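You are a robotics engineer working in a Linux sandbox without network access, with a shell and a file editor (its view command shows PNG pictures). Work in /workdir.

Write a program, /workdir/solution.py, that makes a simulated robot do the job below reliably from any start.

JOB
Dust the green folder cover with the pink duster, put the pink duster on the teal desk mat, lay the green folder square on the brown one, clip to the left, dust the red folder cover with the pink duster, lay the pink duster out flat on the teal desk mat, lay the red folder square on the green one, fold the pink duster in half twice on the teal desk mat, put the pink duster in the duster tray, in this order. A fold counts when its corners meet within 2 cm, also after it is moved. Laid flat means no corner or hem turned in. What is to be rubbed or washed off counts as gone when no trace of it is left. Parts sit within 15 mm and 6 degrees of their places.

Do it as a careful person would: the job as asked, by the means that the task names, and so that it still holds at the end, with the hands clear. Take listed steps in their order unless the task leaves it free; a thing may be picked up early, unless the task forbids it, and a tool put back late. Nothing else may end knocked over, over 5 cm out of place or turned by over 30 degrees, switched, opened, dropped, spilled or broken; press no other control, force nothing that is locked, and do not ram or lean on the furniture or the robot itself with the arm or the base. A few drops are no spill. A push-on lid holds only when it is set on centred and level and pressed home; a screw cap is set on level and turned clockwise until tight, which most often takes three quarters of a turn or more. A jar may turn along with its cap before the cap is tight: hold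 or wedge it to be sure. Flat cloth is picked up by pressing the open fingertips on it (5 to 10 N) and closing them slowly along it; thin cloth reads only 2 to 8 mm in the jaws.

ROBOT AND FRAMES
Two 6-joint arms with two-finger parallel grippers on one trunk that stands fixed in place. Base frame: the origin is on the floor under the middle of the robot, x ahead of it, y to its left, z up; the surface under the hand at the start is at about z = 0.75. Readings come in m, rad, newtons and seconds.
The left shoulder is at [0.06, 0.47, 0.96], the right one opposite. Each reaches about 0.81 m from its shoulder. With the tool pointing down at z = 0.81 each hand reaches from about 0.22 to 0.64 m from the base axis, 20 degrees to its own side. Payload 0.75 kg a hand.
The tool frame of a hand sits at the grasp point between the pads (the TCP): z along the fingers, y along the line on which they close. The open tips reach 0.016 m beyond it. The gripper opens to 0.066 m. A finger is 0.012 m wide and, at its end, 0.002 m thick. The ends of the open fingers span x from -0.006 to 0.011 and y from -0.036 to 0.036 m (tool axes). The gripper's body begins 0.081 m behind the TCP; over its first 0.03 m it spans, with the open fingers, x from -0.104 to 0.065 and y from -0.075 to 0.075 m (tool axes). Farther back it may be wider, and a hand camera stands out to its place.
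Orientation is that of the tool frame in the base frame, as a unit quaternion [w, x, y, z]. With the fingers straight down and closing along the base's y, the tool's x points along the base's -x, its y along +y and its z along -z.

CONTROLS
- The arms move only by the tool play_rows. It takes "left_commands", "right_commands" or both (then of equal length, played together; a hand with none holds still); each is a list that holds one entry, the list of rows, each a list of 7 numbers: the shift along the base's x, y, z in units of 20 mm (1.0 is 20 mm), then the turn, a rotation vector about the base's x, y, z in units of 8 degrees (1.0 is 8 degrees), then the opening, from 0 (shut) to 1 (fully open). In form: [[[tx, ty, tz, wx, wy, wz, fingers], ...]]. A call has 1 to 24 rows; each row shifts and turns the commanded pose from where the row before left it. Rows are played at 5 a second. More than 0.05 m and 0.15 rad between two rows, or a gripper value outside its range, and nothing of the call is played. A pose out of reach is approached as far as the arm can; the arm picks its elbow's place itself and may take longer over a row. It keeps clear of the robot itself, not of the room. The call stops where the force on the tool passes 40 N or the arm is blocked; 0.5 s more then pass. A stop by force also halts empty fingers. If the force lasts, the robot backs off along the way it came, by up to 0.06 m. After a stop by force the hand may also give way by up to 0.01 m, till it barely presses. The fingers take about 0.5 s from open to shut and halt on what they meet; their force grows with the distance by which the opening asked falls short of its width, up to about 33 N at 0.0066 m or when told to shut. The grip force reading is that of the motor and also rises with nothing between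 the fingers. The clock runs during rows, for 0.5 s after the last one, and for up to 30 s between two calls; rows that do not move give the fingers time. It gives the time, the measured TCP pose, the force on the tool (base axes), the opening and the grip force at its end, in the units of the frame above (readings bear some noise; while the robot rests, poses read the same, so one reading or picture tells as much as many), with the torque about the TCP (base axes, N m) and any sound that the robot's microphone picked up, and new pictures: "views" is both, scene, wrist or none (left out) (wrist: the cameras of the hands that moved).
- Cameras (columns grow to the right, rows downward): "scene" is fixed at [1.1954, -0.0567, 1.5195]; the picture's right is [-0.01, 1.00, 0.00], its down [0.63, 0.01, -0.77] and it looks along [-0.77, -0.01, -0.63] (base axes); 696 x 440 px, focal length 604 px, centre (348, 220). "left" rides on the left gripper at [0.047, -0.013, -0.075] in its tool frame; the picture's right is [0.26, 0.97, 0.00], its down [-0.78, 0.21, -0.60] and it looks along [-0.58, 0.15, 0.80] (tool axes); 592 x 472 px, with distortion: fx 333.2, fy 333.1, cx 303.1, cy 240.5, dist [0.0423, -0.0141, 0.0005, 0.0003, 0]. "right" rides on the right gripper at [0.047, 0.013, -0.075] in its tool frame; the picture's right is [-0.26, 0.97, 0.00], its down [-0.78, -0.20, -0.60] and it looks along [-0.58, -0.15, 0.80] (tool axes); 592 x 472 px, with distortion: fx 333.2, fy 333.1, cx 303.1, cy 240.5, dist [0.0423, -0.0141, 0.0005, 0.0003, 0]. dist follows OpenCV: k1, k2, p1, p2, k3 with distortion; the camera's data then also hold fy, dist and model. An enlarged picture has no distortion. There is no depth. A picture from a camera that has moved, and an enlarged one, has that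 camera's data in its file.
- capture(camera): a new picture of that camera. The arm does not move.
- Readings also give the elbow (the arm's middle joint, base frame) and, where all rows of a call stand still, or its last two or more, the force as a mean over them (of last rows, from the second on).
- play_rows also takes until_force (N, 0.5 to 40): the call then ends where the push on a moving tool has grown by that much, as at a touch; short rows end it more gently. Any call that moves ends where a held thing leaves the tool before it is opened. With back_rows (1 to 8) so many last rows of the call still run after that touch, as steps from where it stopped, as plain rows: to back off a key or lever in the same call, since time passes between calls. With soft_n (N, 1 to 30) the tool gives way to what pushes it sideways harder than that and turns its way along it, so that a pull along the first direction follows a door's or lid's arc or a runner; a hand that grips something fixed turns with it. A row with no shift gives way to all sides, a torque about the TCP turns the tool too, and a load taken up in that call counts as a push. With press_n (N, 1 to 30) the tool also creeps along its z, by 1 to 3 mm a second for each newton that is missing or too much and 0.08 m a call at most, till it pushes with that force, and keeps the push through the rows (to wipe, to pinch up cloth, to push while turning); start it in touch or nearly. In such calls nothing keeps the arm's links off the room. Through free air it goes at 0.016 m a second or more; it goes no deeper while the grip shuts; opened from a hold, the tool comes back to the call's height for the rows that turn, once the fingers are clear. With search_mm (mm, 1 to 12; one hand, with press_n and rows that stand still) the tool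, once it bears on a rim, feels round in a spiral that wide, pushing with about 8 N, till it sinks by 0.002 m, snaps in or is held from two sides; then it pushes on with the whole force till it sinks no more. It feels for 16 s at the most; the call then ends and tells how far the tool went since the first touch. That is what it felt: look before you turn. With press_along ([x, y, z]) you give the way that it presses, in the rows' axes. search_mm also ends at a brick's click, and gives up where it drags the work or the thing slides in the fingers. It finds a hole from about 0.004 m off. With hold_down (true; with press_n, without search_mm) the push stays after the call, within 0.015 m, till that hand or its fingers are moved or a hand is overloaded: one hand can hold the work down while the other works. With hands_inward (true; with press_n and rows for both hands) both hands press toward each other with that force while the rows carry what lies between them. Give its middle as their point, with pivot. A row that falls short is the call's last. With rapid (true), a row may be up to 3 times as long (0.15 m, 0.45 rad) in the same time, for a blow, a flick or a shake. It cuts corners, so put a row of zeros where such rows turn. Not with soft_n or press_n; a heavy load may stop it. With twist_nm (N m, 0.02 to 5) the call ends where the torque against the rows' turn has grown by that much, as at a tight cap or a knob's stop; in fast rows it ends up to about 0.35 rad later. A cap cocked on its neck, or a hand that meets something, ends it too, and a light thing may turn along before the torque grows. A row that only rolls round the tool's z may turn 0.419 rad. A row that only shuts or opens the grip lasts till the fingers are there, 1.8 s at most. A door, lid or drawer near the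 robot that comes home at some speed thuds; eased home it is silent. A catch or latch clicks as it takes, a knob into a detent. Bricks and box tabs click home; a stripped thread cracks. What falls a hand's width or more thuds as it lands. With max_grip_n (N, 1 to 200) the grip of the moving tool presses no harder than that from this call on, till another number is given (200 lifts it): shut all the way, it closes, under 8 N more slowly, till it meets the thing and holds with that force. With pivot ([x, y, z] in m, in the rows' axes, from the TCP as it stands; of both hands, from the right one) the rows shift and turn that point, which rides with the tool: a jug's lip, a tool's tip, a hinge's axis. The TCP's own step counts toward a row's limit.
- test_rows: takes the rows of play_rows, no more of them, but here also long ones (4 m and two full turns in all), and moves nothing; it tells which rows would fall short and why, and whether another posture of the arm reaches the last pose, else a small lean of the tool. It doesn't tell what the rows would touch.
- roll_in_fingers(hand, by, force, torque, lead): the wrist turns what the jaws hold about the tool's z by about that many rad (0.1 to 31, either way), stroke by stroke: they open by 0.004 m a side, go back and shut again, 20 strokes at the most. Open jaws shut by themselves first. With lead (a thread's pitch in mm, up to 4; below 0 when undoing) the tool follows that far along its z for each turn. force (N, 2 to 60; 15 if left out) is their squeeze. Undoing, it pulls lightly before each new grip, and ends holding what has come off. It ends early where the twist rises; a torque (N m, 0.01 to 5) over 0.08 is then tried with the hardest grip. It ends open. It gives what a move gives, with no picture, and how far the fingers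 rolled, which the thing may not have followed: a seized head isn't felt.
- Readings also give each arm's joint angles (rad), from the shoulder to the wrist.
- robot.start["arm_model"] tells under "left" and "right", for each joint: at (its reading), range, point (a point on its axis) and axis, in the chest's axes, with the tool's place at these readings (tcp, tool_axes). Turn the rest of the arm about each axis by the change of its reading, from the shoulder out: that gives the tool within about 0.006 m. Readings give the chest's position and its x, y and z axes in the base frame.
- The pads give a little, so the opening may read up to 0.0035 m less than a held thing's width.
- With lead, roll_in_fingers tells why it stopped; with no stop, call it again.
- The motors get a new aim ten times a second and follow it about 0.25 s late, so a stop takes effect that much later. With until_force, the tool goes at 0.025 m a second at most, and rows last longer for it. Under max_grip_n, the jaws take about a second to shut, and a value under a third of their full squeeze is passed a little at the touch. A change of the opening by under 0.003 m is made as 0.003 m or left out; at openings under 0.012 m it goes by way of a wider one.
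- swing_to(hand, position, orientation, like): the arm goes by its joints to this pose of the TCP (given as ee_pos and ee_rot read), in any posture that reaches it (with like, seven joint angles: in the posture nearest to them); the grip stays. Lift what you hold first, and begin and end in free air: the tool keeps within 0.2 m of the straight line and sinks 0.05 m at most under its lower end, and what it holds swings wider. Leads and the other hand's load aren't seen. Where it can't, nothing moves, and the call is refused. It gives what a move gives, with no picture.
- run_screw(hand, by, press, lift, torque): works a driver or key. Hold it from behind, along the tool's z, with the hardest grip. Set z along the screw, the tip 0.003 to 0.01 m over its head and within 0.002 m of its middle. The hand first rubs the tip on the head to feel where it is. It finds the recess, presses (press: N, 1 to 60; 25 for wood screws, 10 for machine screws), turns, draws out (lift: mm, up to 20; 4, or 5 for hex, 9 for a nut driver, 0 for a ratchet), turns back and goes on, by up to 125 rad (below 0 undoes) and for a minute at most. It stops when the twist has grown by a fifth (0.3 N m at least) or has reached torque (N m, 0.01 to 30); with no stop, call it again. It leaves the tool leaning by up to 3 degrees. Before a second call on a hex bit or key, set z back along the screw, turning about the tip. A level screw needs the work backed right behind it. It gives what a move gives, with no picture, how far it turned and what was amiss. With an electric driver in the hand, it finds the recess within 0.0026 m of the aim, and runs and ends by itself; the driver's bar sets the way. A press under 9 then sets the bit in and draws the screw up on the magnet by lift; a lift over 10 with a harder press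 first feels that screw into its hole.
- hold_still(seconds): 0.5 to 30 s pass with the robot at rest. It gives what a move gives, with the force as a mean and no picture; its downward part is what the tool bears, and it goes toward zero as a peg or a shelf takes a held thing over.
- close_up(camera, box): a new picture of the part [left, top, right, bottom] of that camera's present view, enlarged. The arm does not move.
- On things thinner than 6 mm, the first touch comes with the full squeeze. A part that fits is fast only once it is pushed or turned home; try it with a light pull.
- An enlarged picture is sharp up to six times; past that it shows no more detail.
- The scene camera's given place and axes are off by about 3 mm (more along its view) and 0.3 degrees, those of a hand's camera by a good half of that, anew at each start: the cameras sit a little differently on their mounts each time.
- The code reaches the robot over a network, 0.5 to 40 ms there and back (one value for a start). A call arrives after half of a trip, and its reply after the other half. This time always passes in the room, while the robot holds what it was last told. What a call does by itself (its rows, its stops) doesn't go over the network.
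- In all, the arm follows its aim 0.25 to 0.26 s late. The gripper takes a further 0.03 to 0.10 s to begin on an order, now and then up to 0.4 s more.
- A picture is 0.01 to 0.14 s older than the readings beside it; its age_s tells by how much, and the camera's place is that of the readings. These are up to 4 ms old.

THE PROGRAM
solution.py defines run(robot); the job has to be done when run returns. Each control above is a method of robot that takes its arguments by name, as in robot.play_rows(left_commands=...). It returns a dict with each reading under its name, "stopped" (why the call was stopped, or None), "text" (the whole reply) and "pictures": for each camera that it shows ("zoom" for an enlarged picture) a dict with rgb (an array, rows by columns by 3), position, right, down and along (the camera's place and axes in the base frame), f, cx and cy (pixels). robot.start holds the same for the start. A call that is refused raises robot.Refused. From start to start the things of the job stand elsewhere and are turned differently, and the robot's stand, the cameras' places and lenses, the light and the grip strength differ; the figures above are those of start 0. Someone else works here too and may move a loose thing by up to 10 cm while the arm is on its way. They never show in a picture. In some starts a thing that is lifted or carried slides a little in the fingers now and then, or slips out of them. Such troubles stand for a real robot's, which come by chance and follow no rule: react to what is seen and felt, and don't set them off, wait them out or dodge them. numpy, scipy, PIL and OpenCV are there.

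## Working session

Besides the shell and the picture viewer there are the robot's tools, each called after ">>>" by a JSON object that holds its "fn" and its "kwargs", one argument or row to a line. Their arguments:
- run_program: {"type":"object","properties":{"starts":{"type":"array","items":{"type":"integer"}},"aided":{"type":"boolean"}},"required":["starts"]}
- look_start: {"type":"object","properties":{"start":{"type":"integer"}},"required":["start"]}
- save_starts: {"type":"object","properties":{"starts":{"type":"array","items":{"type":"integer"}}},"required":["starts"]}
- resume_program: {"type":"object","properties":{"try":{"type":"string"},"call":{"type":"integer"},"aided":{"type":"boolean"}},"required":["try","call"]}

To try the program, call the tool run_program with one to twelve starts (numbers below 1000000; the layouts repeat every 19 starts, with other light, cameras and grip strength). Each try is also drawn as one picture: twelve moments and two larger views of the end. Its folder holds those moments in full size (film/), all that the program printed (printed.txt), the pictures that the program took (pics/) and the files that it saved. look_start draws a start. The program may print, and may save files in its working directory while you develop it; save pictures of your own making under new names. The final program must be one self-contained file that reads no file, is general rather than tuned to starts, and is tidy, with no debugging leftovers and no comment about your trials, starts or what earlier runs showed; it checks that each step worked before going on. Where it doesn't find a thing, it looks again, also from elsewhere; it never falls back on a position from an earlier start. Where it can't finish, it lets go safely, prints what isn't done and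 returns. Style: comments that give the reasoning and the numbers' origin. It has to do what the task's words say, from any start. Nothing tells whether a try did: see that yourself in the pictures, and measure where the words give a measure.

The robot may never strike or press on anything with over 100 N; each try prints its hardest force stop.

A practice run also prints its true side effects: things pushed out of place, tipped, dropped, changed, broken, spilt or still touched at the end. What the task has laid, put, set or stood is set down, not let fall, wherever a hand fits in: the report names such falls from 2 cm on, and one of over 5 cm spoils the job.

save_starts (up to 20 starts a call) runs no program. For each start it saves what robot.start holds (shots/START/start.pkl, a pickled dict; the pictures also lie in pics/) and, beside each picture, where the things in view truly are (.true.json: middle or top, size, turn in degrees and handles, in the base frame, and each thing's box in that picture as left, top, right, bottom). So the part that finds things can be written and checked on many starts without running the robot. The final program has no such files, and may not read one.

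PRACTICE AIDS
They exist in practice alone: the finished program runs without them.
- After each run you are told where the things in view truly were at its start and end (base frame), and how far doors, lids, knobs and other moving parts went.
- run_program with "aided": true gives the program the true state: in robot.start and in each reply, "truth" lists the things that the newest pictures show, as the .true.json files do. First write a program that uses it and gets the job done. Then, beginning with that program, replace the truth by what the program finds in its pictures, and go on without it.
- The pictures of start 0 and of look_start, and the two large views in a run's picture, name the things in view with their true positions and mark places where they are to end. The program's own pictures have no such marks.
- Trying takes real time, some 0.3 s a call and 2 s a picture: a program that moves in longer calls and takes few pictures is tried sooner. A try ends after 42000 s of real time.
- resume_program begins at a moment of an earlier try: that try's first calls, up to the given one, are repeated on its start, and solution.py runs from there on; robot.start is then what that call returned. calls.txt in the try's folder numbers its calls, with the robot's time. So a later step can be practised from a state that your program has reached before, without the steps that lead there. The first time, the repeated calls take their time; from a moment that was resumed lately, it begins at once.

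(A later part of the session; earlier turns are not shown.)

View /workdir/tmp/a.png

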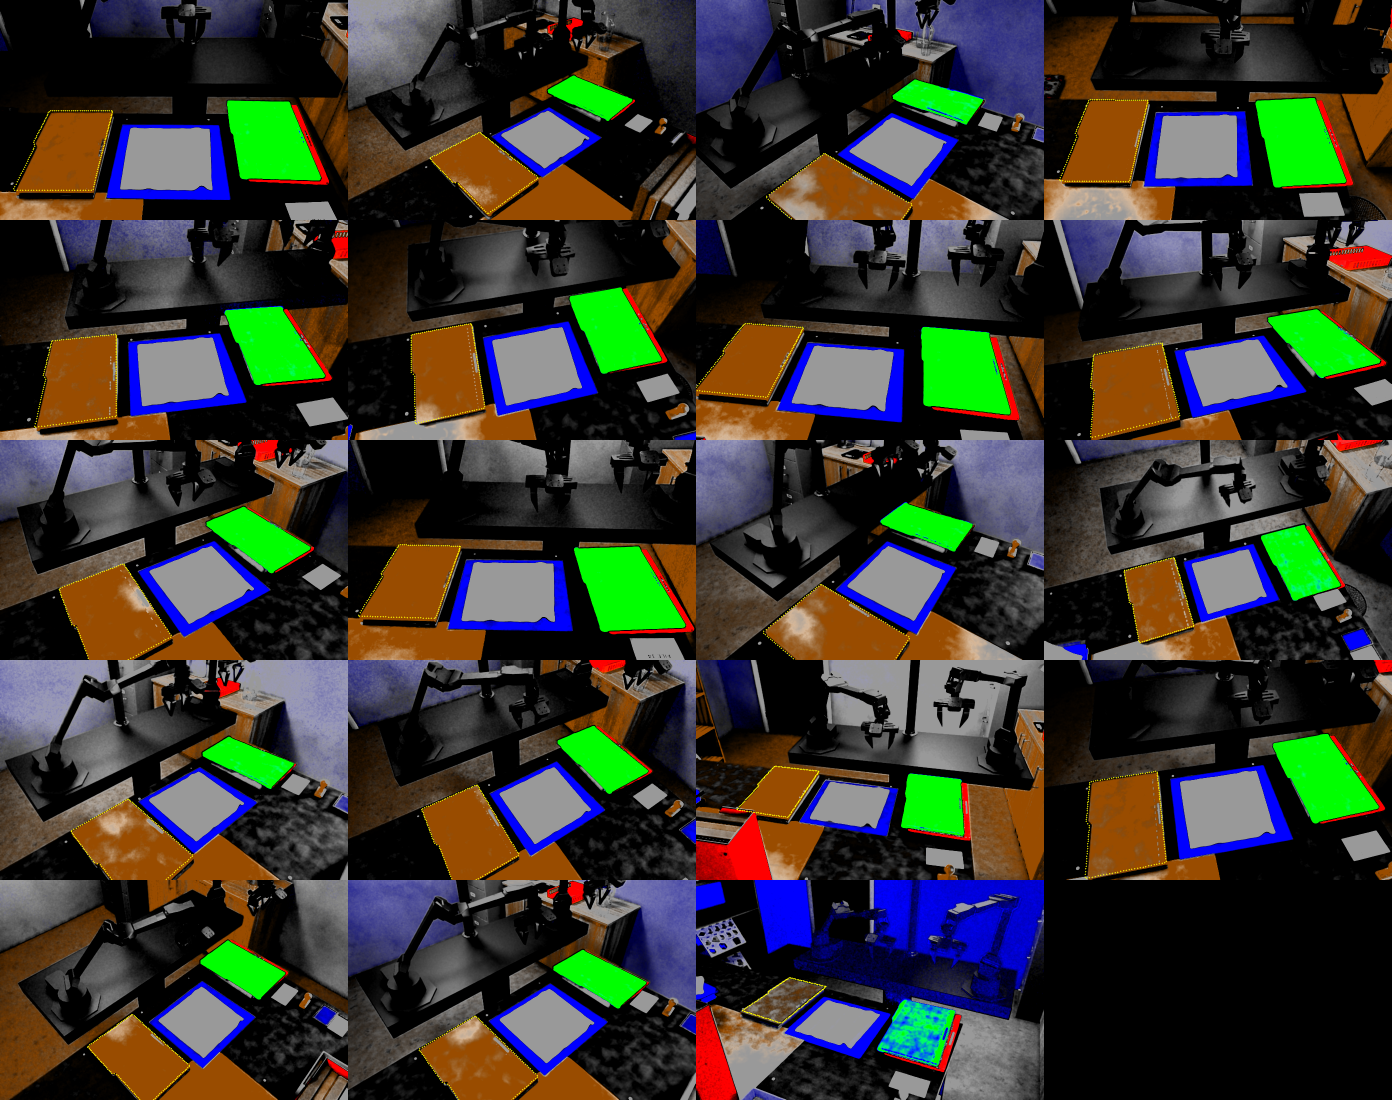

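```bash
cd /workdir; ls; ls dev runs; cat dev/m_kin.py dev/m_move.py
```

```text
__pycache__
dev
pics
runs
shots
solution.py
start0
tmp
dev:
base0.py
dustmap.py
fitk.py
kin.py
lib.py
m_dbg.py
m_kin.py
m_move.py
m_see.py
sheet.py
t1.py
t2.py
t3.py
t4.py
tv1.py

runs:
002_start0
003_start0
004_start0
005_start0
005_start2
005_start3
005_start7
006_start0
006_start15
006_start16
006_start2
006_start3
006_start7
006_start8
import copy

import numpy as np
import cv2
from scipy import ndimage, optimize
from scipy.spatial.transform import Rotation

LEFT, RIGHT = "left", "right"
X, Y, Z = np.eye(3)
TIP = 0.016             # the fingertips lie this far beyond the TCP
JAW = 0.066             # full opening

# Link lengths and joint ranges as given in robot.start["arm_model"].
SHOULDER = {LEFT: np.array([0.06, 0.47, 0.96]), RIGHT: np.array([0.06, -0.47, 0.96])}
UPPER_ARM, FOREARM, HAND = 0.3059, 0.3000, 0.1997
UPPER_ARM_AT_ZERO = 1.3747          # elevation of the upper arm when its joint reads zero
JOINT_LOW = np.array([-3.05, -1.81, 0.035, -3.05, -1.83, -3.05])
JOINT_HIGH = np.array([3.05, 1.22, 3.10, 3.05, 2.19, 3.05])
LINK_TO_TOOL = np.array([[0.0, 0, 1], [0, 1, 0], [-1, 0, 0]])
WRIST_REACH = 0.590                 # short of the stretched arm (0.606), where it cannot be steered
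DOWN = np.diag([-1.0, 1.0, -1.0])   # fingers down, closing along y


def vec(*values):
    return np.array(values, float)


def unit(v):
    return np.asarray(v, float) / np.linalg.norm(v)


def turn(axis, angle):
    return Rotation.from_rotvec(np.asarray(axis, float) * angle).as_matrix()


def turn_between(a, b):
    """Rotation vector, in base axes, that takes orientation a to b."""
    return Rotation.from_matrix(b @ a.T).as_rotvec()


def forward(side, q):
    """TCP, tool axes and Jacobian for joint angles in the right arm's sense."""
    yaw = turn(Z, q[0])
    upper = yaw @ turn(Y, q[1] - UPPER_ARM_AT_ZERO)
    fore = yaw @ turn(Y, q[1] + q[2] - np.pi / 2)
    link = fore @ turn(X, q[3]) @ turn(Y, q[4])
    shoulder = SHOULDER[side]
    elbow = shoulder + UPPER_ARM * upper[:, 0]
    wrist = elbow + FOREARM * fore[:, 0]
    tcp = wrist + HAND * link[:, 0]
    axes = [Z, yaw[:, 1], yaw[:, 1], fore[:, 0], link[:, 1], link[:, 0]]
    points = [shoulder, shoulder, elbow, wrist, wrist, wrist]
    jacobian = np.array([np.r_[np.cross(a, tcp - p), a] for a, p in zip(axes, points)]).T
    return tcp, link @ turn(X, q[5]) @ LINK_TO_TOOL, jacobian


def inverse(side, tcp, rot):
    """Joint angles with the elbow up and the wrist bent downward."""
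    to_wrist = tcp - HAND * rot[:, 2] - SHOULDER[side]
    length = min(np.linalg.norm(to_wrist), UPPER_ARM + FOREARM - 1e-6)
    slope = np.arctan2(to_wrist[2], np.hypot(*to_wrist[:2]))
    upper = slope + np.arccos((UPPER_ARM**2 + length**2 - FOREARM**2) / (2 * UPPER_ARM * length))
    fore = slope - np.arccos((FOREARM**2 + length**2 - UPPER_ARM**2) / (2 * FOREARM * length))
    yaw = np.arctan2(to_wrist[1], to_wrist[0])
    wrist = (turn(Z, yaw) @ turn(Y, -fore)).T @ rot @ LINK_TO_TOOL.T
    pitch = UPPER_ARM_AT_ZERO - upper
    return np.r_[yaw, pitch, np.pi / 2 - pitch - fore, Rotation.from_matrix(wrist).as_euler("XYX")]


# ----------------------------------------------------------------------------- moving

ROW_SHIFT, ROW_TURN = 0.020, np.radians(8)      # units of a row
MAX_SHIFT, MAX_TURN = 0.045, 0.14               # per row, just under the robot's limits
ROWS_PER_CALL = 24


def pointing(yaw=0.0, lean=0.0, toward=0.0):
    """Fingers down, closing along y turned by yaw, the tips leaning toward an azimuth (degrees)."""
    azimuth = np.radians(toward)
    axis = vec(np.sin(azimuth), -np.cos(azimuth), 0)
    return turn(axis, np.radians(lean)) @ turn(Z, np.radians(yaw)) @ DOWN


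def wrist_distance(side, tip, rot):
    return np.linalg.norm(tip - (HAND + TIP) * rot[:, 2] - SHOULDER[side])


def within_reach(side, tip, rot, axis=None):
    """The orientation, leant outward (about axis, if given) no more than reaching the tip needs."""
    outward = unit(tip - SHOULDER[side])
    best = np.cross(rot[:, 2], outward)
    axis = unit(best) if axis is None else unit(axis) * np.sign(axis @ best)
    leant = [turn(axis, a) @ rot for a in np.radians(np.arange(0, 75, 0.5))]
    distances = np.array([wrist_distance(side, tip, r) for r in leant])
    good = np.flatnonzero(distances <= WRIST_REACH)
    return leant[good[0] if len(good) else distances.argmin()]


class Path:
    """Poses of the point between the fingertips, one for each row."""

    def __init__(self, hand):
        self.hand, self.side = hand, hand.side
        self.tip, self.rot, self.grip = hand.aim, hand.aim_rot, hand.grip
        self.poses = []

    def to(self, tip=None, rot=None, grip=None, step=MAX_SHIFT, rows=1):
        tip = self.tip if tip is None else np.array(tip, float)
        rot = within_reach(self.side, tip, self.rot if rot is None else rot)
        grip = self.grip if grip is None else grip
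        shift, rotation = tip - self.tip, turn_between(self.rot, rot)
        rows = int(np.ceil(max(rows, np.linalg.norm(shift) / step, np.linalg.norm(rotation) / 0.11) - 1e-6))
        for share in np.arange(1, rows + 1) / rows:
            place = self.tip + share * shift
            self.poses.append((place, within_reach(self.side, place, turn(rotation, share) @ self.rot),
                               self.grip + share * (grip - self.grip)))
        self.tip, self.rot, self.grip = tip, rot, grip
        return self

    def by(self, shift, **how):
        return self.to(self.tip + shift, **how)


class Hand:
    """One arm: its latest readings, and its aim, which the soft joints follow only roughly."""

    def __init__(self, robot, side):
        self.robot, self.side = robot, side
        self.read(robot.start)
        self.aim, self.aim_rot, self.grip = self.tip, self.rot, min(self.width, JAW)

    def read(self, reply):
        w, x, y, z = reply[self.side + "_ee_rot"]
        self.rot = Rotation.from_quat([x, y, z, w]).as_matrix()
        self.tip = np.array(reply[self.side + "_ee_pos"]) + TIP * self.rot[:, 2]
        self.force = np.array(reply.get(self.side + "_mean force") or reply[self.side + "_force"])
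        self.width = reply[self.side + "_gripper_width"]

    def path(self):
        return Path(self)

    def rows(self, poses):
        rows, tcp, rot = [], self.aim - TIP * self.aim_rot[:, 2], self.aim_rot
        for tip, next_rot, grip in poses:
            shift, rotation = tip - TIP * next_rot[:, 2] - tcp, turn_between(rot, next_rot)
            shift *= min(1, 0.0499 / max(np.linalg.norm(shift), 1e-9))
            rotation *= min(1, 0.149 / max(np.linalg.norm(rotation), 1e-9))
            rows.append([*(shift / ROW_SHIFT).tolist(), *(rotation / ROW_TURN).tolist(), float(np.clip(grip / JAW, 0, 1))])
            tcp, rot = tcp + shift, turn(rotation, 1) @ rot
        return rows, tcp + TIP * rot[:, 2], rot

    def to(self, tip=None, rot=None, grip=None, step=MAX_SHIFT, rows=1, **options):
        return play(self.path().to(tip, rot, grip, step, rows), **options)

    def by(self, shift, **how):
        return self.to(self.aim + shift, **how)


def play(*paths, **options):
    """Follow the paths of one or both hands together; returns why they ended early, or None."""
    length = max(len(path.poses) for path in paths)
    for path in paths:
        path.poses += [(path.tip, path.rot, path.grip)] * (length - len(path.poses))
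    for first in range(0, length, ROWS_PER_CALL):
        plans = [path.hand.rows(path.poses[first:first + ROWS_PER_CALL]) for path in paths]
        commands = {path.side + "_commands": [plan[0]] for path, plan in zip(paths, plans)}
        reply = paths[0].hand.robot.play_rows(**commands, **options)
        why = reply["stopped"] or ("out of reach" if "out of reach" in reply["text"] else None)
        for path, (rows, end, end_rot) in zip(paths, plans):
            hand = path.hand
            hand.read(reply)
            hand.grip = rows[-1][6] * JAW
            if why is None:
                hand.aim, hand.aim_rot = end, end_rot
            elif "row's line" in why:
                line = unit(end - hand.aim)
                hand.aim = hand.aim + line * ((hand.tip - hand.aim) @ line)
            else:
                hand.aim, hand.aim_rot = hand.tip, hand.rot
            trace(hand, reply, options)
        if why:
            return why
    return None


def in_step(*moves, step=MAX_SHIFT, rows=1):
    """Extend several paths, each given as (path, tip, rot), so that they arrive together."""
    for path, tip, rot in moves:
        rot = within_reach(path.side, tip, path.rot if rot is None else rot)
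        rows = max(rows, np.linalg.norm(tip - path.tip) / step, np.linalg.norm(turn_between(path.rot, rot)) / 0.11)
    for path, tip, rot in moves:
        path.to(tip, rot, rows=rows)
```

```bash
cd /workdir; cat dev/m_see.py dev/m_dbg.py
```

```text
# ----------------------------------------------------------------------------- seeing

# Sizes (length along x, width along y) and heights of the things of the job, in m.
TABLE_TOP, MAT_TOP, CLOTH_TOP = 0.750, 0.754, 0.759
MAT_SIZE, FOLDER_SIZE, TRAY_SIZE = (0.33, 0.37), (0.365, 0.233), (0.29, 0.225)
FOLDER_THICKNESS, TAB, TRAY_TOP = 0.014, 0.011, 0.785
DESK = (0.12, 0.90, -0.90, 0.55)        # the part of the desk that is searched: x and y ranges


class Pose:
    """Where a flat thing lies: its middle, at the height of its top, and its turn about z."""

    def __init__(self, x, y, z, yaw):
        self.middle, self.yaw = vec(x, y, z), yaw
        self.axes = turn(Z, yaw)
        self.ahead, self.left = self.axes[:, 0], self.axes[:, 1]

    def at(self, ahead, left, up=0.0):
        return self.middle + self.axes @ vec(ahead, left, up)

    def local(self, point):
        return (point - self.middle) @ self.axes

    def moved(self, x, y, yaw=0.0, z=0.0):
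        return Pose(*(self.middle + vec(x, y, z)), self.yaw + yaw)


class View:
    """A picture with its camera; tells where points of the base frame lie in it."""

    def __init__(self, picture):
        self.rgb = np.asarray(picture["rgb"], np.float32)
        self.position = np.array(picture["position"], float)
        self.axes = np.array([picture["right"], picture["down"], picture["along"]], float)
        self.focal = vec(picture["f"], picture.get("fy", picture["f"]))
        self.centre = vec(picture["cx"], picture["cy"])
        self.dist = np.array(picture.get("dist", np.zeros(5)), float)

    def corrected(self, rotation=np.eye(3), about=np.zeros(3), shift=np.zeros(3)):
        """The same picture from a camera turned about a point and shifted."""
        view = copy.copy(self)
        view.position = about + rotation @ (self.position - about) + shift
        view.axes = self.axes @ rotation.T
        return view

    def pixels(self, points):
        local = (np.asarray(points) - self.position) @ self.axes.T
        flat = local[..., :2] / np.maximum(local[..., 2:], 1e-3)
        square = np.minimum((flat**2).sum(-1, keepdims=True), 2.5)
        # The tangential terms shift a point by under half a pixel and are left out.
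        return flat * (1 + self.dist[0] * square + self.dist[1] * square**2) * self.focal + self.centre - 0.5

    def sample(self, image, points):
        """Values of a picture-sized array at the points; NaN outside the picture."""
        uv = self.pixels(points)
        return ndimage.map_coordinates(image, [uv[..., 1], uv[..., 0]], order=1, cval=np.nan, output=np.float32)

    def box(self, points, margin=6):
        uv = self.pixels(points)
        size = self.rgb.shape[1::-1]
        low = np.clip(uv.min(0) - margin, 0, np.subtract(size, 40))
        high = np.clip(uv.max(0) + margin, low + 40, size)
        return [int(v) for v in (*low, *high)]


def ramp(value, low, high):
    return np.clip((value - low) / (high - low), 0, 1)


def likeness(view, colour):
    """How much each pixel has the colour, 0 to 1. Ratios of channels stand up to exposure, and the
    limits lie midway between the things' own ratios, which leaves room for a colour cast."""
    r, g, b = np.moveaxis(cv2.GaussianBlur(view.rgb, (0, 0), 0.8) + 8, -1, 0)
    green_red, green_blue = np.log(g / r), np.log(g / b)
    if colour == "teal":
        return ramp(green_red, 0.15, 0.40) * ramp(green_blue, 0.42, 0.28)
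    if colour == "green":
        return ramp(green_red, 0.20, 0.45) * ramp(green_blue, 0.24, 0.36)
    if colour == "red":
        return ramp(-green_red, 0.60, 0.80) * ramp(green_blue, 0.45, 0.30) * ramp(r, 45, 70)
    if colour == "brown":
        return ramp(-green_red, 0.12, 0.25) * ramp(green_blue, 0.20, 0.40) * ramp(r, 75, 100)
    return ramp(np.minimum(np.minimum(r, g), b), 65, 105) * ramp(green_red, 0.30, 0.18) * ramp(green_blue, 0.40, 0.28)


class Plan:
    """A level grid in the base frame, to look at a picture from above."""

    def __init__(self, pose, x0, x1, y0, y1, cell):
        self.cell = cell
        ahead, left = np.meshgrid(np.arange(x0, x1, cell), np.arange(y0, y1, cell), indexing="ij")
        self.local = np.stack([ahead, left, np.zeros_like(left)], -1)
        self.points = pose.middle + self.local @ pose.axes.T

    @classmethod
    def of_desk(cls, height, cell=0.004):
        return cls(Pose(0, 0, height, 0), *DESK, cell)


def largest_patch(mask):
    labels, count = ndimage.label(mask)
    return labels == 1 + np.bincount(labels.ravel())[1:].argmax() if count else mask


def outline(corners, spacing=0.008):
    """Points along a counter-clockwise polygon, with their outward normals."""
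    corners = np.array([(*corner, 0.0) for corner in corners])
    points, normals = [], []
    for a, b in zip(corners, np.roll(corners, -1, 0)):
        count = max(1, int(np.linalg.norm(b - a) / spacing))
        points += [a + (b - a) * (i + 0.5) / count for i in range(count)]
        normals += [np.cross(unit(b - a), Z)] * count
    return np.array(points), np.array(normals)


def rectangle(length, width):
    return [(length / 2, -width / 2), (length / 2, width / 2), (-length / 2, width / 2), (-length / 2, -width / 2)]


MAT_OUTLINE = outline(rectangle(*MAT_SIZE))
TRAY_OUTLINE = outline(rectangle(*TRAY_SIZE))
FOLDER_OUTLINE = outline(rectangle(*FOLDER_SIZE)[:3] + [
    (-FOLDER_SIZE[0] / 2, -FOLDER_SIZE[1] / 2 - TAB), (-0.008, -FOLDER_SIZE[1] / 2 - TAB), (0.002, -FOLDER_SIZE[1] / 2)])


def edge_contrast(view, image, pose, shape, gap, thickness=0.0):
    """Mean of inside less outside along a thing's silhouette; it peaks at the thing's true pose.
    On sides that face the camera the silhouette runs along the thing's foot."""
    points, normals = pose.middle + shape[0] @ pose.axes.T, shape[1] @ pose.axes.T
    points = points - thickness * Z * (((view.position - points) * normals).sum(1, keepdims=True) > 0)
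    offsets = gap * vec(0.2, 0.6, 1.0)[:, None, None] * normals
    values = view.sample(image, np.array([points - offsets, points + offsets]))
    return np.nan_to_num(values[0] - values[1]).mean()


def climb(score, start, steps, gaps):
    """Maximise score(parameters, gap) by pattern search; the steps shrink with the gap."""
    best = np.array(start, float)
    for gap in gaps:
        value = score(best, gap)
        for scale in (0.6, 0.3, 0.12):
            for _ in range(25):
                moves = np.diag(steps) * gap * scale
                trials = np.r_[best + moves, best - moves]
                values = np.array([score(trial, gap) for trial in trials])
                # Moving along all rising axes at once gets along ridges that no single axis follows.
                slope = values[:len(best)] - values[len(best):]
                joint = best + slope / (np.abs(slope).max() + 1e-12) @ moves
                trials, values = np.r_[trials, [joint]], np.r_[values, score(joint, gap)]
                if values.max() <= value + 1e-6:
                    break
                best, value = trials[values.argmax()], values.max()
    return best, value


def fit_pose(view, image, guess, shape, thickness, gaps=(0.016, 0.008, 0.004)):
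    def score(change, gap):
        return edge_contrast(view, image, guess.moved(*change), shape, gap, thickness)

    change, value = climb(score, np.zeros(3), (1, 1, 6), gaps)
    return guess.moved(*change), value


def search_pose(view, image, height, size, shape, thickness, turns=range(-45, 46, 3)):
    """Try the thing's outline all over the desk, then refine the best places."""
    plan = Plan.of_desk(height - thickness / 2)
    seen = view.sample(image, plan.points)
    known, seen = np.isfinite(seen).astype(np.float32), np.nan_to_num(seen)
    found = []
    for yaw in np.radians(turns):
        window = Plan(Pose(0, 0, 0, -yaw), -0.24, 0.2401, -0.24, 0.2401, plan.cell).points
        outside = np.maximum(np.abs(window[..., 0]) - size[0] / 2, np.abs(window[..., 1]) - size[1] / 2)
        kernel = np.where(np.abs(outside) < 0.018, -np.sign(outside), 0).astype(np.float32)
        match = cv2.filter2D(seen - 0.5 * known, -1, kernel, borderType=cv2.BORDER_CONSTANT)
        found.append((match.max(), Pose(*plan.points.reshape(-1, 3)[match.argmax(), :2], height, yaw)))
    found.sort(key=lambda entry: -entry[0])
    return max((fit_pose(view, image, pose, shape, thickness) for _, pose in found[:3]), key=lambda entry: entry[1])


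import time, pickle, sys
np.set_printoptions(precision=4,suppress=True,linewidth=200)
print('T0',time.time()%10000); LOG=[]; T0=time.time(); LAST={}
def trace(h,l,options):
    s=h.side; LAST.update(l)
    LOG.append((s,h.aim,h.aim_rot,{k:v for k,v in l.items() if k!='pictures'},options)); pickle.dump(LOG,open('log.pkl','wb'))
    f=sys._getframe(2)
    while f.f_code.co_name in('to','by','play'): f=f.f_back
    extra=(l['stopped'] or '')[:90]+' '.join(x[:110] for x in l['text'].split('\n') if 'reach' in x or 'sound' in x or 'heard' in x)
    print(f"{f.f_code.co_name[:10]}:{f.f_lineno} rt={time.time()-T0:.0f} t={l['time_s']:.1f} {s[0]} tip={np.round(h.tip*1000).astype(int)} e={np.round((h.tip-h.aim)*1000).astype(int)} lean={np.degrees(np.arccos(-h.rot[2,2])):.0f} F={np.round(h.force).astype(int)} w={h.width*1000:.1f} g={l[s+'_grasp_force']:.0f} {extra}",flush=True)
def zoom(robot,c,r=.15):
    if 'cam' not in LAST: LAST['cam']=robot.start['pictures']['scene'] if 'scene' in robot.start.get('pictures',{}) else robot.capture(camera='scene')['pictures']['scene']
    p=LAST['cam']
    d=np.array(c)-p['position']; a=d@p['along']; u=p['cx']+p['f']*(d@p['right'])/a; v=p['cy']+p['f']*(d@p['down'])/a; k=p['f']*r/a
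    return robot.close_up(camera='scene',box=[int(max(0,u-k)),int(max(0,v-k*.63)),int(min(696,u+k)),int(min(440,v+k*.63))])
def truth(reply,name):
    return [t for t in reply['truth'] if t['name']==name and 'centre' in t][0]
```

```bash
cd /workdir; cat dev/t4.py; cat dev/lib.py dev/sheet.py dev/dustmap.py; nproc; free -g
```

```text
KEYS={(444,249):0,(444,271):1,(463,272):2,(436,216):3,(386,151):4,(399,188):5,(411,171):6,(458,252):7,(439,227):8,(451,164):9,(385,102):10,(504,257):11,(481,257):12,(499,256):13,(402,167):14,(439,226):15,(424,273):16,(491,262):17,(459,271):18}
def setup(robot):
    global L,Rr,d,g,G,oc,C,RB
    RB=robot
    L,Rr=Hand(robot,LEFT),Hand(robot,RIGHT)
    d=truth(robot.start,'pink duster'); g=truth(robot.start,'green folder')
    G=np.array(g['centre']); G[2]=.813; oc=np.array(d['own_corners']); C=np.array(d['centre'])
    return KEYS[(int(round(G[0]*1000)),int(round(G[1]*1000)))]
def cloth(r,tag=''):
    t=[t for t in r['truth'] if t['name']=='pink duster']
    if t: print(tag,'cloth',np.round(np.array(t[0]['own_corners'])*1000).astype(int).tolist(),t[0]['lies_open'],t[0]['top_z'])
    return t[0] if t else None
def things(r,*names):
    for t in r['truth']:
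        if t['name'] in names and 'centre' in t: print('   ',t['name'],t['centre'],t.get('yaw'),t.get('tilt'),t.get('now'))
def park():
    play(L.path().to(vec(.3,.4,1.02),DOWN),Rr.path().to(vec(.3,-.4,1.02),DOWN))
def pinch2(oc,yaw,w,ins):
    A=oc[0]+vec(ins[0],-ins[1],0); B=oc[1]+vec(ins[0],ins[1],0); A[2]=B[2]=.757
    RA=pointing(-yaw); RBb=pointing(yaw)
    play(L.path().to(A+.08*Z,RA,w).to(A+.02*Z,step=.03).to(A-.008*Z,step=.012),Rr.path().to(B+.08*Z,RBb,w).to(B+.02*Z,step=.03).to(B-.008*Z,step=.012))
    zoom(RB,(A+B)/2,.2)
    play(L.path().to(grip=0),Rr.path().to(grip=0))
    zoom(RB,(A+B)/2,.2)
    return A,B
def expA():
    park()
    A,B=pinch2(oc,0,.05,(.025,.03))
    a,b=L.path(),Rr.path()
    in_step((a,A+vec(.05,0,.28),None),(b,B+vec(.05,0,.28),None)); play(a,b)
    cloth(zoom(RB,C+.12*Z,.35))
    off=vec(-.05,-.19,.09)
    pts=[G+vec(u,v,0) for u,v in [(.15,.06),(-.15,.06),(-.15,-.08),(.15,-.08),(.15,.06),(.15,-.01),(-.15,-.01)]]
    a,b=L.path(),Rr.path(); Rb=pointing(0,40,60)
    in_step((a,pts[0]+.2*Z,None),(b,pts[0]+off+.12*Z,Rb))
    in_step((a,pts[0]+.03*Z,None),(b,pts[0]+off,Rb))
    in_step((a,pts[0]+.0*Z,DOWN),(b,pts[0]+off,Rb),step=.015)
    if play(a,b): return
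    zoom(RB,G,.35)
    for p in pts[1:]:
        a,b=L.path(),Rr.path(); in_step((a,p,DOWN),(b,p+off,Rb),step=.035)
        if play(a,b): break
        things(zoom(RB,G,.35),'green folder')
    a,b=L.path(),Rr.path()
    in_step((a,L.aim+.22*Z,None),(b,Rr.aim+.13*Z,None))
    in_step((a,A+vec(.24,0,.27),DOWN),(b,B+vec(.24,0,.27),DOWN))
    play(a,b); cloth(zoom(RB,C+.12*Z,.35))
    a,b=L.path(),Rr.path()
    in_step((a,A+vec(.2,0,.2),DOWN),(b,B+vec(.2,0,.2),DOWN),step=.03)
    in_step((a,A+vec(.04,0,.02),DOWN),(b,B+vec(.04,0,.02),DOWN),step=.03)
    in_step((a,A+vec(0,0,.005),DOWN),(b,B+vec(0,0,.005),DOWN),step=.02)
    play(a,b); cloth(zoom(RB,C,.25))
    play(L.path().to(grip=.05).by(.08*Z),Rr.path().to(grip=.05).by(.08*Z))
    park(); cloth(zoom(RB,C,.25)); zoom(RB,G,.3)
def expB(yaw,w,ins):
    park()
    A,B=pinch2(oc,yaw,w,ins)
    A2=oc[3]+vec(-ins[0],-ins[1]+.006,0); B2=oc[2]+vec(-ins[0],ins[1],0); A2[2]=B2[2]=.765
    a,b=L.path(),Rr.path()
    in_step((a,(A+A2)/2+.11*Z,None),(b,(B+B2)/2+.11*Z,None),step=.03); play(a,b)
    cloth(zoom(RB,C,.25))
    a,b=L.path(),Rr.path()
    in_step((a,A2,None),(b,B2,None),step=.025); play(a,b)
    cloth(zoom(RB,C,.25))
    play(L.path().to(grip=w),Rr.path().to(grip=w)); cloth(zoom(RB,C,.25))
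    play(L.path().by(.08*Z).to(vec(.3,.3,1.)),Rr.path().by(.08*Z).to(vec(.3,-.4,1.)))
    t=cloth(zoom(RB,C,.25)); o=np.array(t['own_corners'])
    # second fold, right to left, outer finger on the mat
    P=vec((o[2,0]+C[0])/2+.015,min(o[1,1],o[2,1])+.015,.757); Q=vec(P[0],max(o[0,1],o[3,1])-.02,.772)
    play(Rr.path().to(P+.08*Z,DOWN,.05).to(P+.02*Z).to(P-.01*Z,step=.012)); Rr.to(grip=0)
    cloth(zoom(RB,C,.25))
    Rr.to((P+Q)/2+.12*Z,step=.03); cloth(zoom(RB,C,.25))
    Rr.to(Q,step=.025); cloth(zoom(RB,C,.25))
    play(Rr.path().to(grip=.05).by(.08*Z).to(vec(.3,-.3,1.))); cloth(zoom(RB,C,.25))
def expD():
    park()
    P=oc[0]*.5+oc[3]*.5+vec(0,-.03,0); P[2]=.757
    R=within_reach(LEFT,P+.02*Z,DOWN,Y)
    play(L.path().to(P+.08*Z,R,.05).to(P-.008*Z,step=.02)); L.to(grip=0)
    play(L.path().to(P+vec(-.05,-.05,.33))); cloth(zoom(RB,C+.12*Z,.35))
    play(L.path().to(P+vec(-.05,-.17,.27))); cloth(zoom(RB,C+.12*Z,.35))
    play(L.path().to(P+vec(0,-.04,.08),step=.03).to(P+vec(0,.02,.01),R,step=.03)); cloth(zoom(RB,C,.25))
    play(L.path().to(grip=.05).by(.08*Z).to(vec(.3,.3,1.))); cloth(zoom(RB,C,.25))
def side_grip(theta,az=90):
    zt=vec(np.cos(np.radians(az))*np.cos(np.radians(theta)),np.sin(np.radians(az))*np.cos(np.radians(theta)),-np.sin(np.radians(theta)))
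    xt=-unit(np.cross(zt,Z)); return np.array([xt,np.cross(zt,xt),zt]).T
def expC():
    names=('green folder','red folder','duster tray','green folder cover','brown folder','grey folder')
    park()
    P=G+vec(0,.1165+.028+.02,0); P[2]=.792
    play(L.path().to(P+.08*Z,pointing(90),.066).to(P,step=.02))
    things(zoom(RB,G,.3),*names)
    L.by(vec(0,-.06,0),step=.01); things(zoom(RB,G,.3),*names)
    play(L.path().by(vec(0,.03,0)).by(.1*Z).to(vec(.3,.4,1.02)))
    r=zoom(RB,G,.3); c=np.array(truth(r,'green folder')['centre']); R=side_grip(32)
    print(R)
    E=c+vec(.02,-.1165,0)
    T=E+R[:,2]*.028
    play(Rr.path().to(T+vec(0,-.07,.08),R,.066).to(T+vec(0,-.06,.008)).to(T+.008*Z,step=.01))
    things(zoom(RB,E,.2),*names); RB.capture(camera='right')
    Rr.to(grip=.035); things(zoom(RB,E,.2),*names)
    play(Rr.path().to(T+vec(0,.02,.11),grip=.0,step=.012)); things(zoom(RB,E,.3),*names)
    Rr.by(.06*Z,step=.02); things(zoom(RB,E,.3),*names); RB.capture(camera='right')
    Rr.to(rows=4)
    D=vec(.5,-.425-.1165+.04,.95)
    Rr.to(D,step=.03); things(zoom(RB,D,.4),*names)
    Rr.to(D-.055*Z,step=.01); things(zoom(RB,D,.4),*names)
    Rr.to(vec(.5,-.425-.1165+.015,.80),grip=.04,step=.01); things(zoom(RB,D-.1*Z,.3),*names)
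    Rr.to(vec(.5,-.425-.1165-.03,.80),grip=.06,step=.008); things(zoom(RB,D-.1*Z,.3),*names)
    Rr.by(vec(0,-.04,.08)); things(zoom(RB,D-.1*Z,.3),*names)
def expE():
    park()
    for x in (.3,.42,.56):
        P=vec(x,G[1],.813)
        play(L.path().to(P+.04*Z,DOWN,0).to(P+.006*Z,step=.01))
        for i in range(6): L.by(-.003*Z,rows=1)
        L.by(.06*Z)
    L.to(G+.1*Z)
    for off in [(0,-.25,0),(0,-.2,0),(0,-.16,0),(0,-.12,0),(0,-.08,0)]:
        for lean in (0,40):
            rows,_,_=Rr.rows([]);
            tip=G+.1*Z+vec(*off); Rt=within_reach(RIGHT,tip,pointing(0,lean,60))
            row=[*((tip-TIP*Rt[:,2]-(Rr.aim-TIP*Rr.aim_rot[:,2]))/.02),*(turn_between(Rr.aim_rot,Rt)/ROW_TURN),1]
            print(off,lean,RB.test_rows(right_commands=[[[float(x) for x in row]]])['text'][:200])
    L.to(G+.03*Z); Rr.to(vec(.4,-.3,.95))
    play(L.path().to(rows=15),Rr.path().to(rows=15),press_n=3)
def run(robot):
    s=setup(robot)
    {0:expA,2:lambda:expB(90,.035,(.02,.02)),7:lambda:expB(0,.035,(.015,.022)),15:lambda:expB(45,.035,(.02,.02)),8:expC,16:expD,3:expE}[s]()
import pickle,json,glob,sys
for part in ('m_kin','m_move','m_see'): exec(open(f'/workdir/dev/{part}.py').read())
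np.set_printoptions(precision=1,suppress=True,linewidth=200)
def loadpic(f):
    p=json.load(open(f[:-4]+'.json')); p['rgb']=cv2.imread(f)[...,::-1].copy(); return p
def start_truth(s):
    seen={}
    for c in ['scene','left','right']:
        for t in json.load(open(f'/workdir/shots/{s}/pics/000_{c}.true.json'))['things']:
            if 'centre' in t: seen[t['name']]=t
    return seen
def tpose(t): return Pose(*t['centre'][:2],t['foot_top_z'][1],np.radians(t['yaw']+90))
def err(p,t): return np.r_[(p.middle-t.middle)[:2]*1000,np.degrees(p.yaw-t.yaw)]
def draw(im,view,pose,shape,col=(255,255,0)):
    for u,v in view.pixels(pose.middle+shape[0]@pose.axes.T): cv2.circle(im,(int(round(u)),int(round(v))),1,col,-1)
def sheet(ims,cols,f='/workdir/tmp/a.png',k=1):
    ims=[cv2.resize(np.ascontiguousarray(i).astype('u1'),None,fx=k,fy=k,interpolation=cv2.INTER_AREA) for i in ims]
    h=max(i.shape[0] for i in ims); w=max(i.shape[1] for i in ims); W=np.zeros((h*((len(ims)+cols-1)//cols),w*cols,3),'u1')
    for n,i in enumerate(ims): W[n//cols*h:n//cols*h+i.shape[0],n%cols*w:n%cols*w+i.shape[1]]=i if i.ndim==3 else i[...,None]
    cv2.imwrite(f,W[...,::-1])
import sys,glob,os
from PIL import Image, ImageDraw
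# usage: sheet.py run pattern cols width [first last]
run=sorted(glob.glob('runs/*'))[-1] if sys.argv[1]=='last' else glob.glob('runs/'+sys.argv[1]+'*')[0]
fs=sorted(glob.glob(run+'/'+sys.argv[2])); cols=int(sys.argv[3]); w=int(sys.argv[4])
if len(sys.argv)>5:
    sel=sys.argv[5]
    if ':' in sel: fs=fs[slice(*[int(x) if x else None for x in sel.split(':')])]
    else: fs=[fs[int(i)] for i in sel.split(',')]
hh=int(w*440/696); W=Image.new('RGB',(w*cols,hh*((len(fs)+cols-1)//cols)))
for i,f in enumerate(fs):
    im=Image.open(f).convert('RGB'); k=min(w/im.width,hh/im.height); im=im.resize((int(im.width*k),int(im.height*k)),Image.LANCZOS); ImageDraw.Draw(im).text((3,3),os.path.basename(f),fill=(255,255,0))
    W.paste(im,((i%cols)*w,(i//cols)*hh))
W.save('tmp/a.png'); print(run,len(fs))
import sys,glob,json,numpy as np,cv2
def load(f):
    p={k:np.array(v) if isinstance(v,list) else v for k,v in json.load(open(f[:-4]+'.json')).items()}; p['rgb']=cv2.imread(f)[...,::-1].copy(); return p
def rect(p,z,x0,x1,y0,y1,res):
    xs=np.arange(x1,x0,-res); ys=np.arange(y1,y0,-res)
    X,Y=np.meshgrid(xs,ys,indexing='ij'); D=np.stack([X,Y,np.full_like(X,z)],-1)-p['position']
    a=D@p['along']; u=p['cx']+p['f']*(D@p['right'])/a; v=p['cy']+p['f']*(D@p['down'])/a
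    return cv2.remap(p['rgb'],u.astype('f4'),v.astype('f4'),cv2.INTER_LINEAR)
def ratio(x,red=False,lo=.15,hi=.65):
    x=cv2.GaussianBlur(x.astype('f4'),(0,0),1.2); r=x[...,1]/(x[...,0]+1) if red else x[...,0]/(x[...,1]+1)
    return cv2.applyColorMap(np.clip((r-lo)/(hi-lo)*255,0,255).astype('u1'),cv2.COLORMAP_TURBO)[...,::-1]
2
               total        used        free      shared  buff/cache   available
Mem:               3           0           3           0           0           3
Swap:              0           0           0
```

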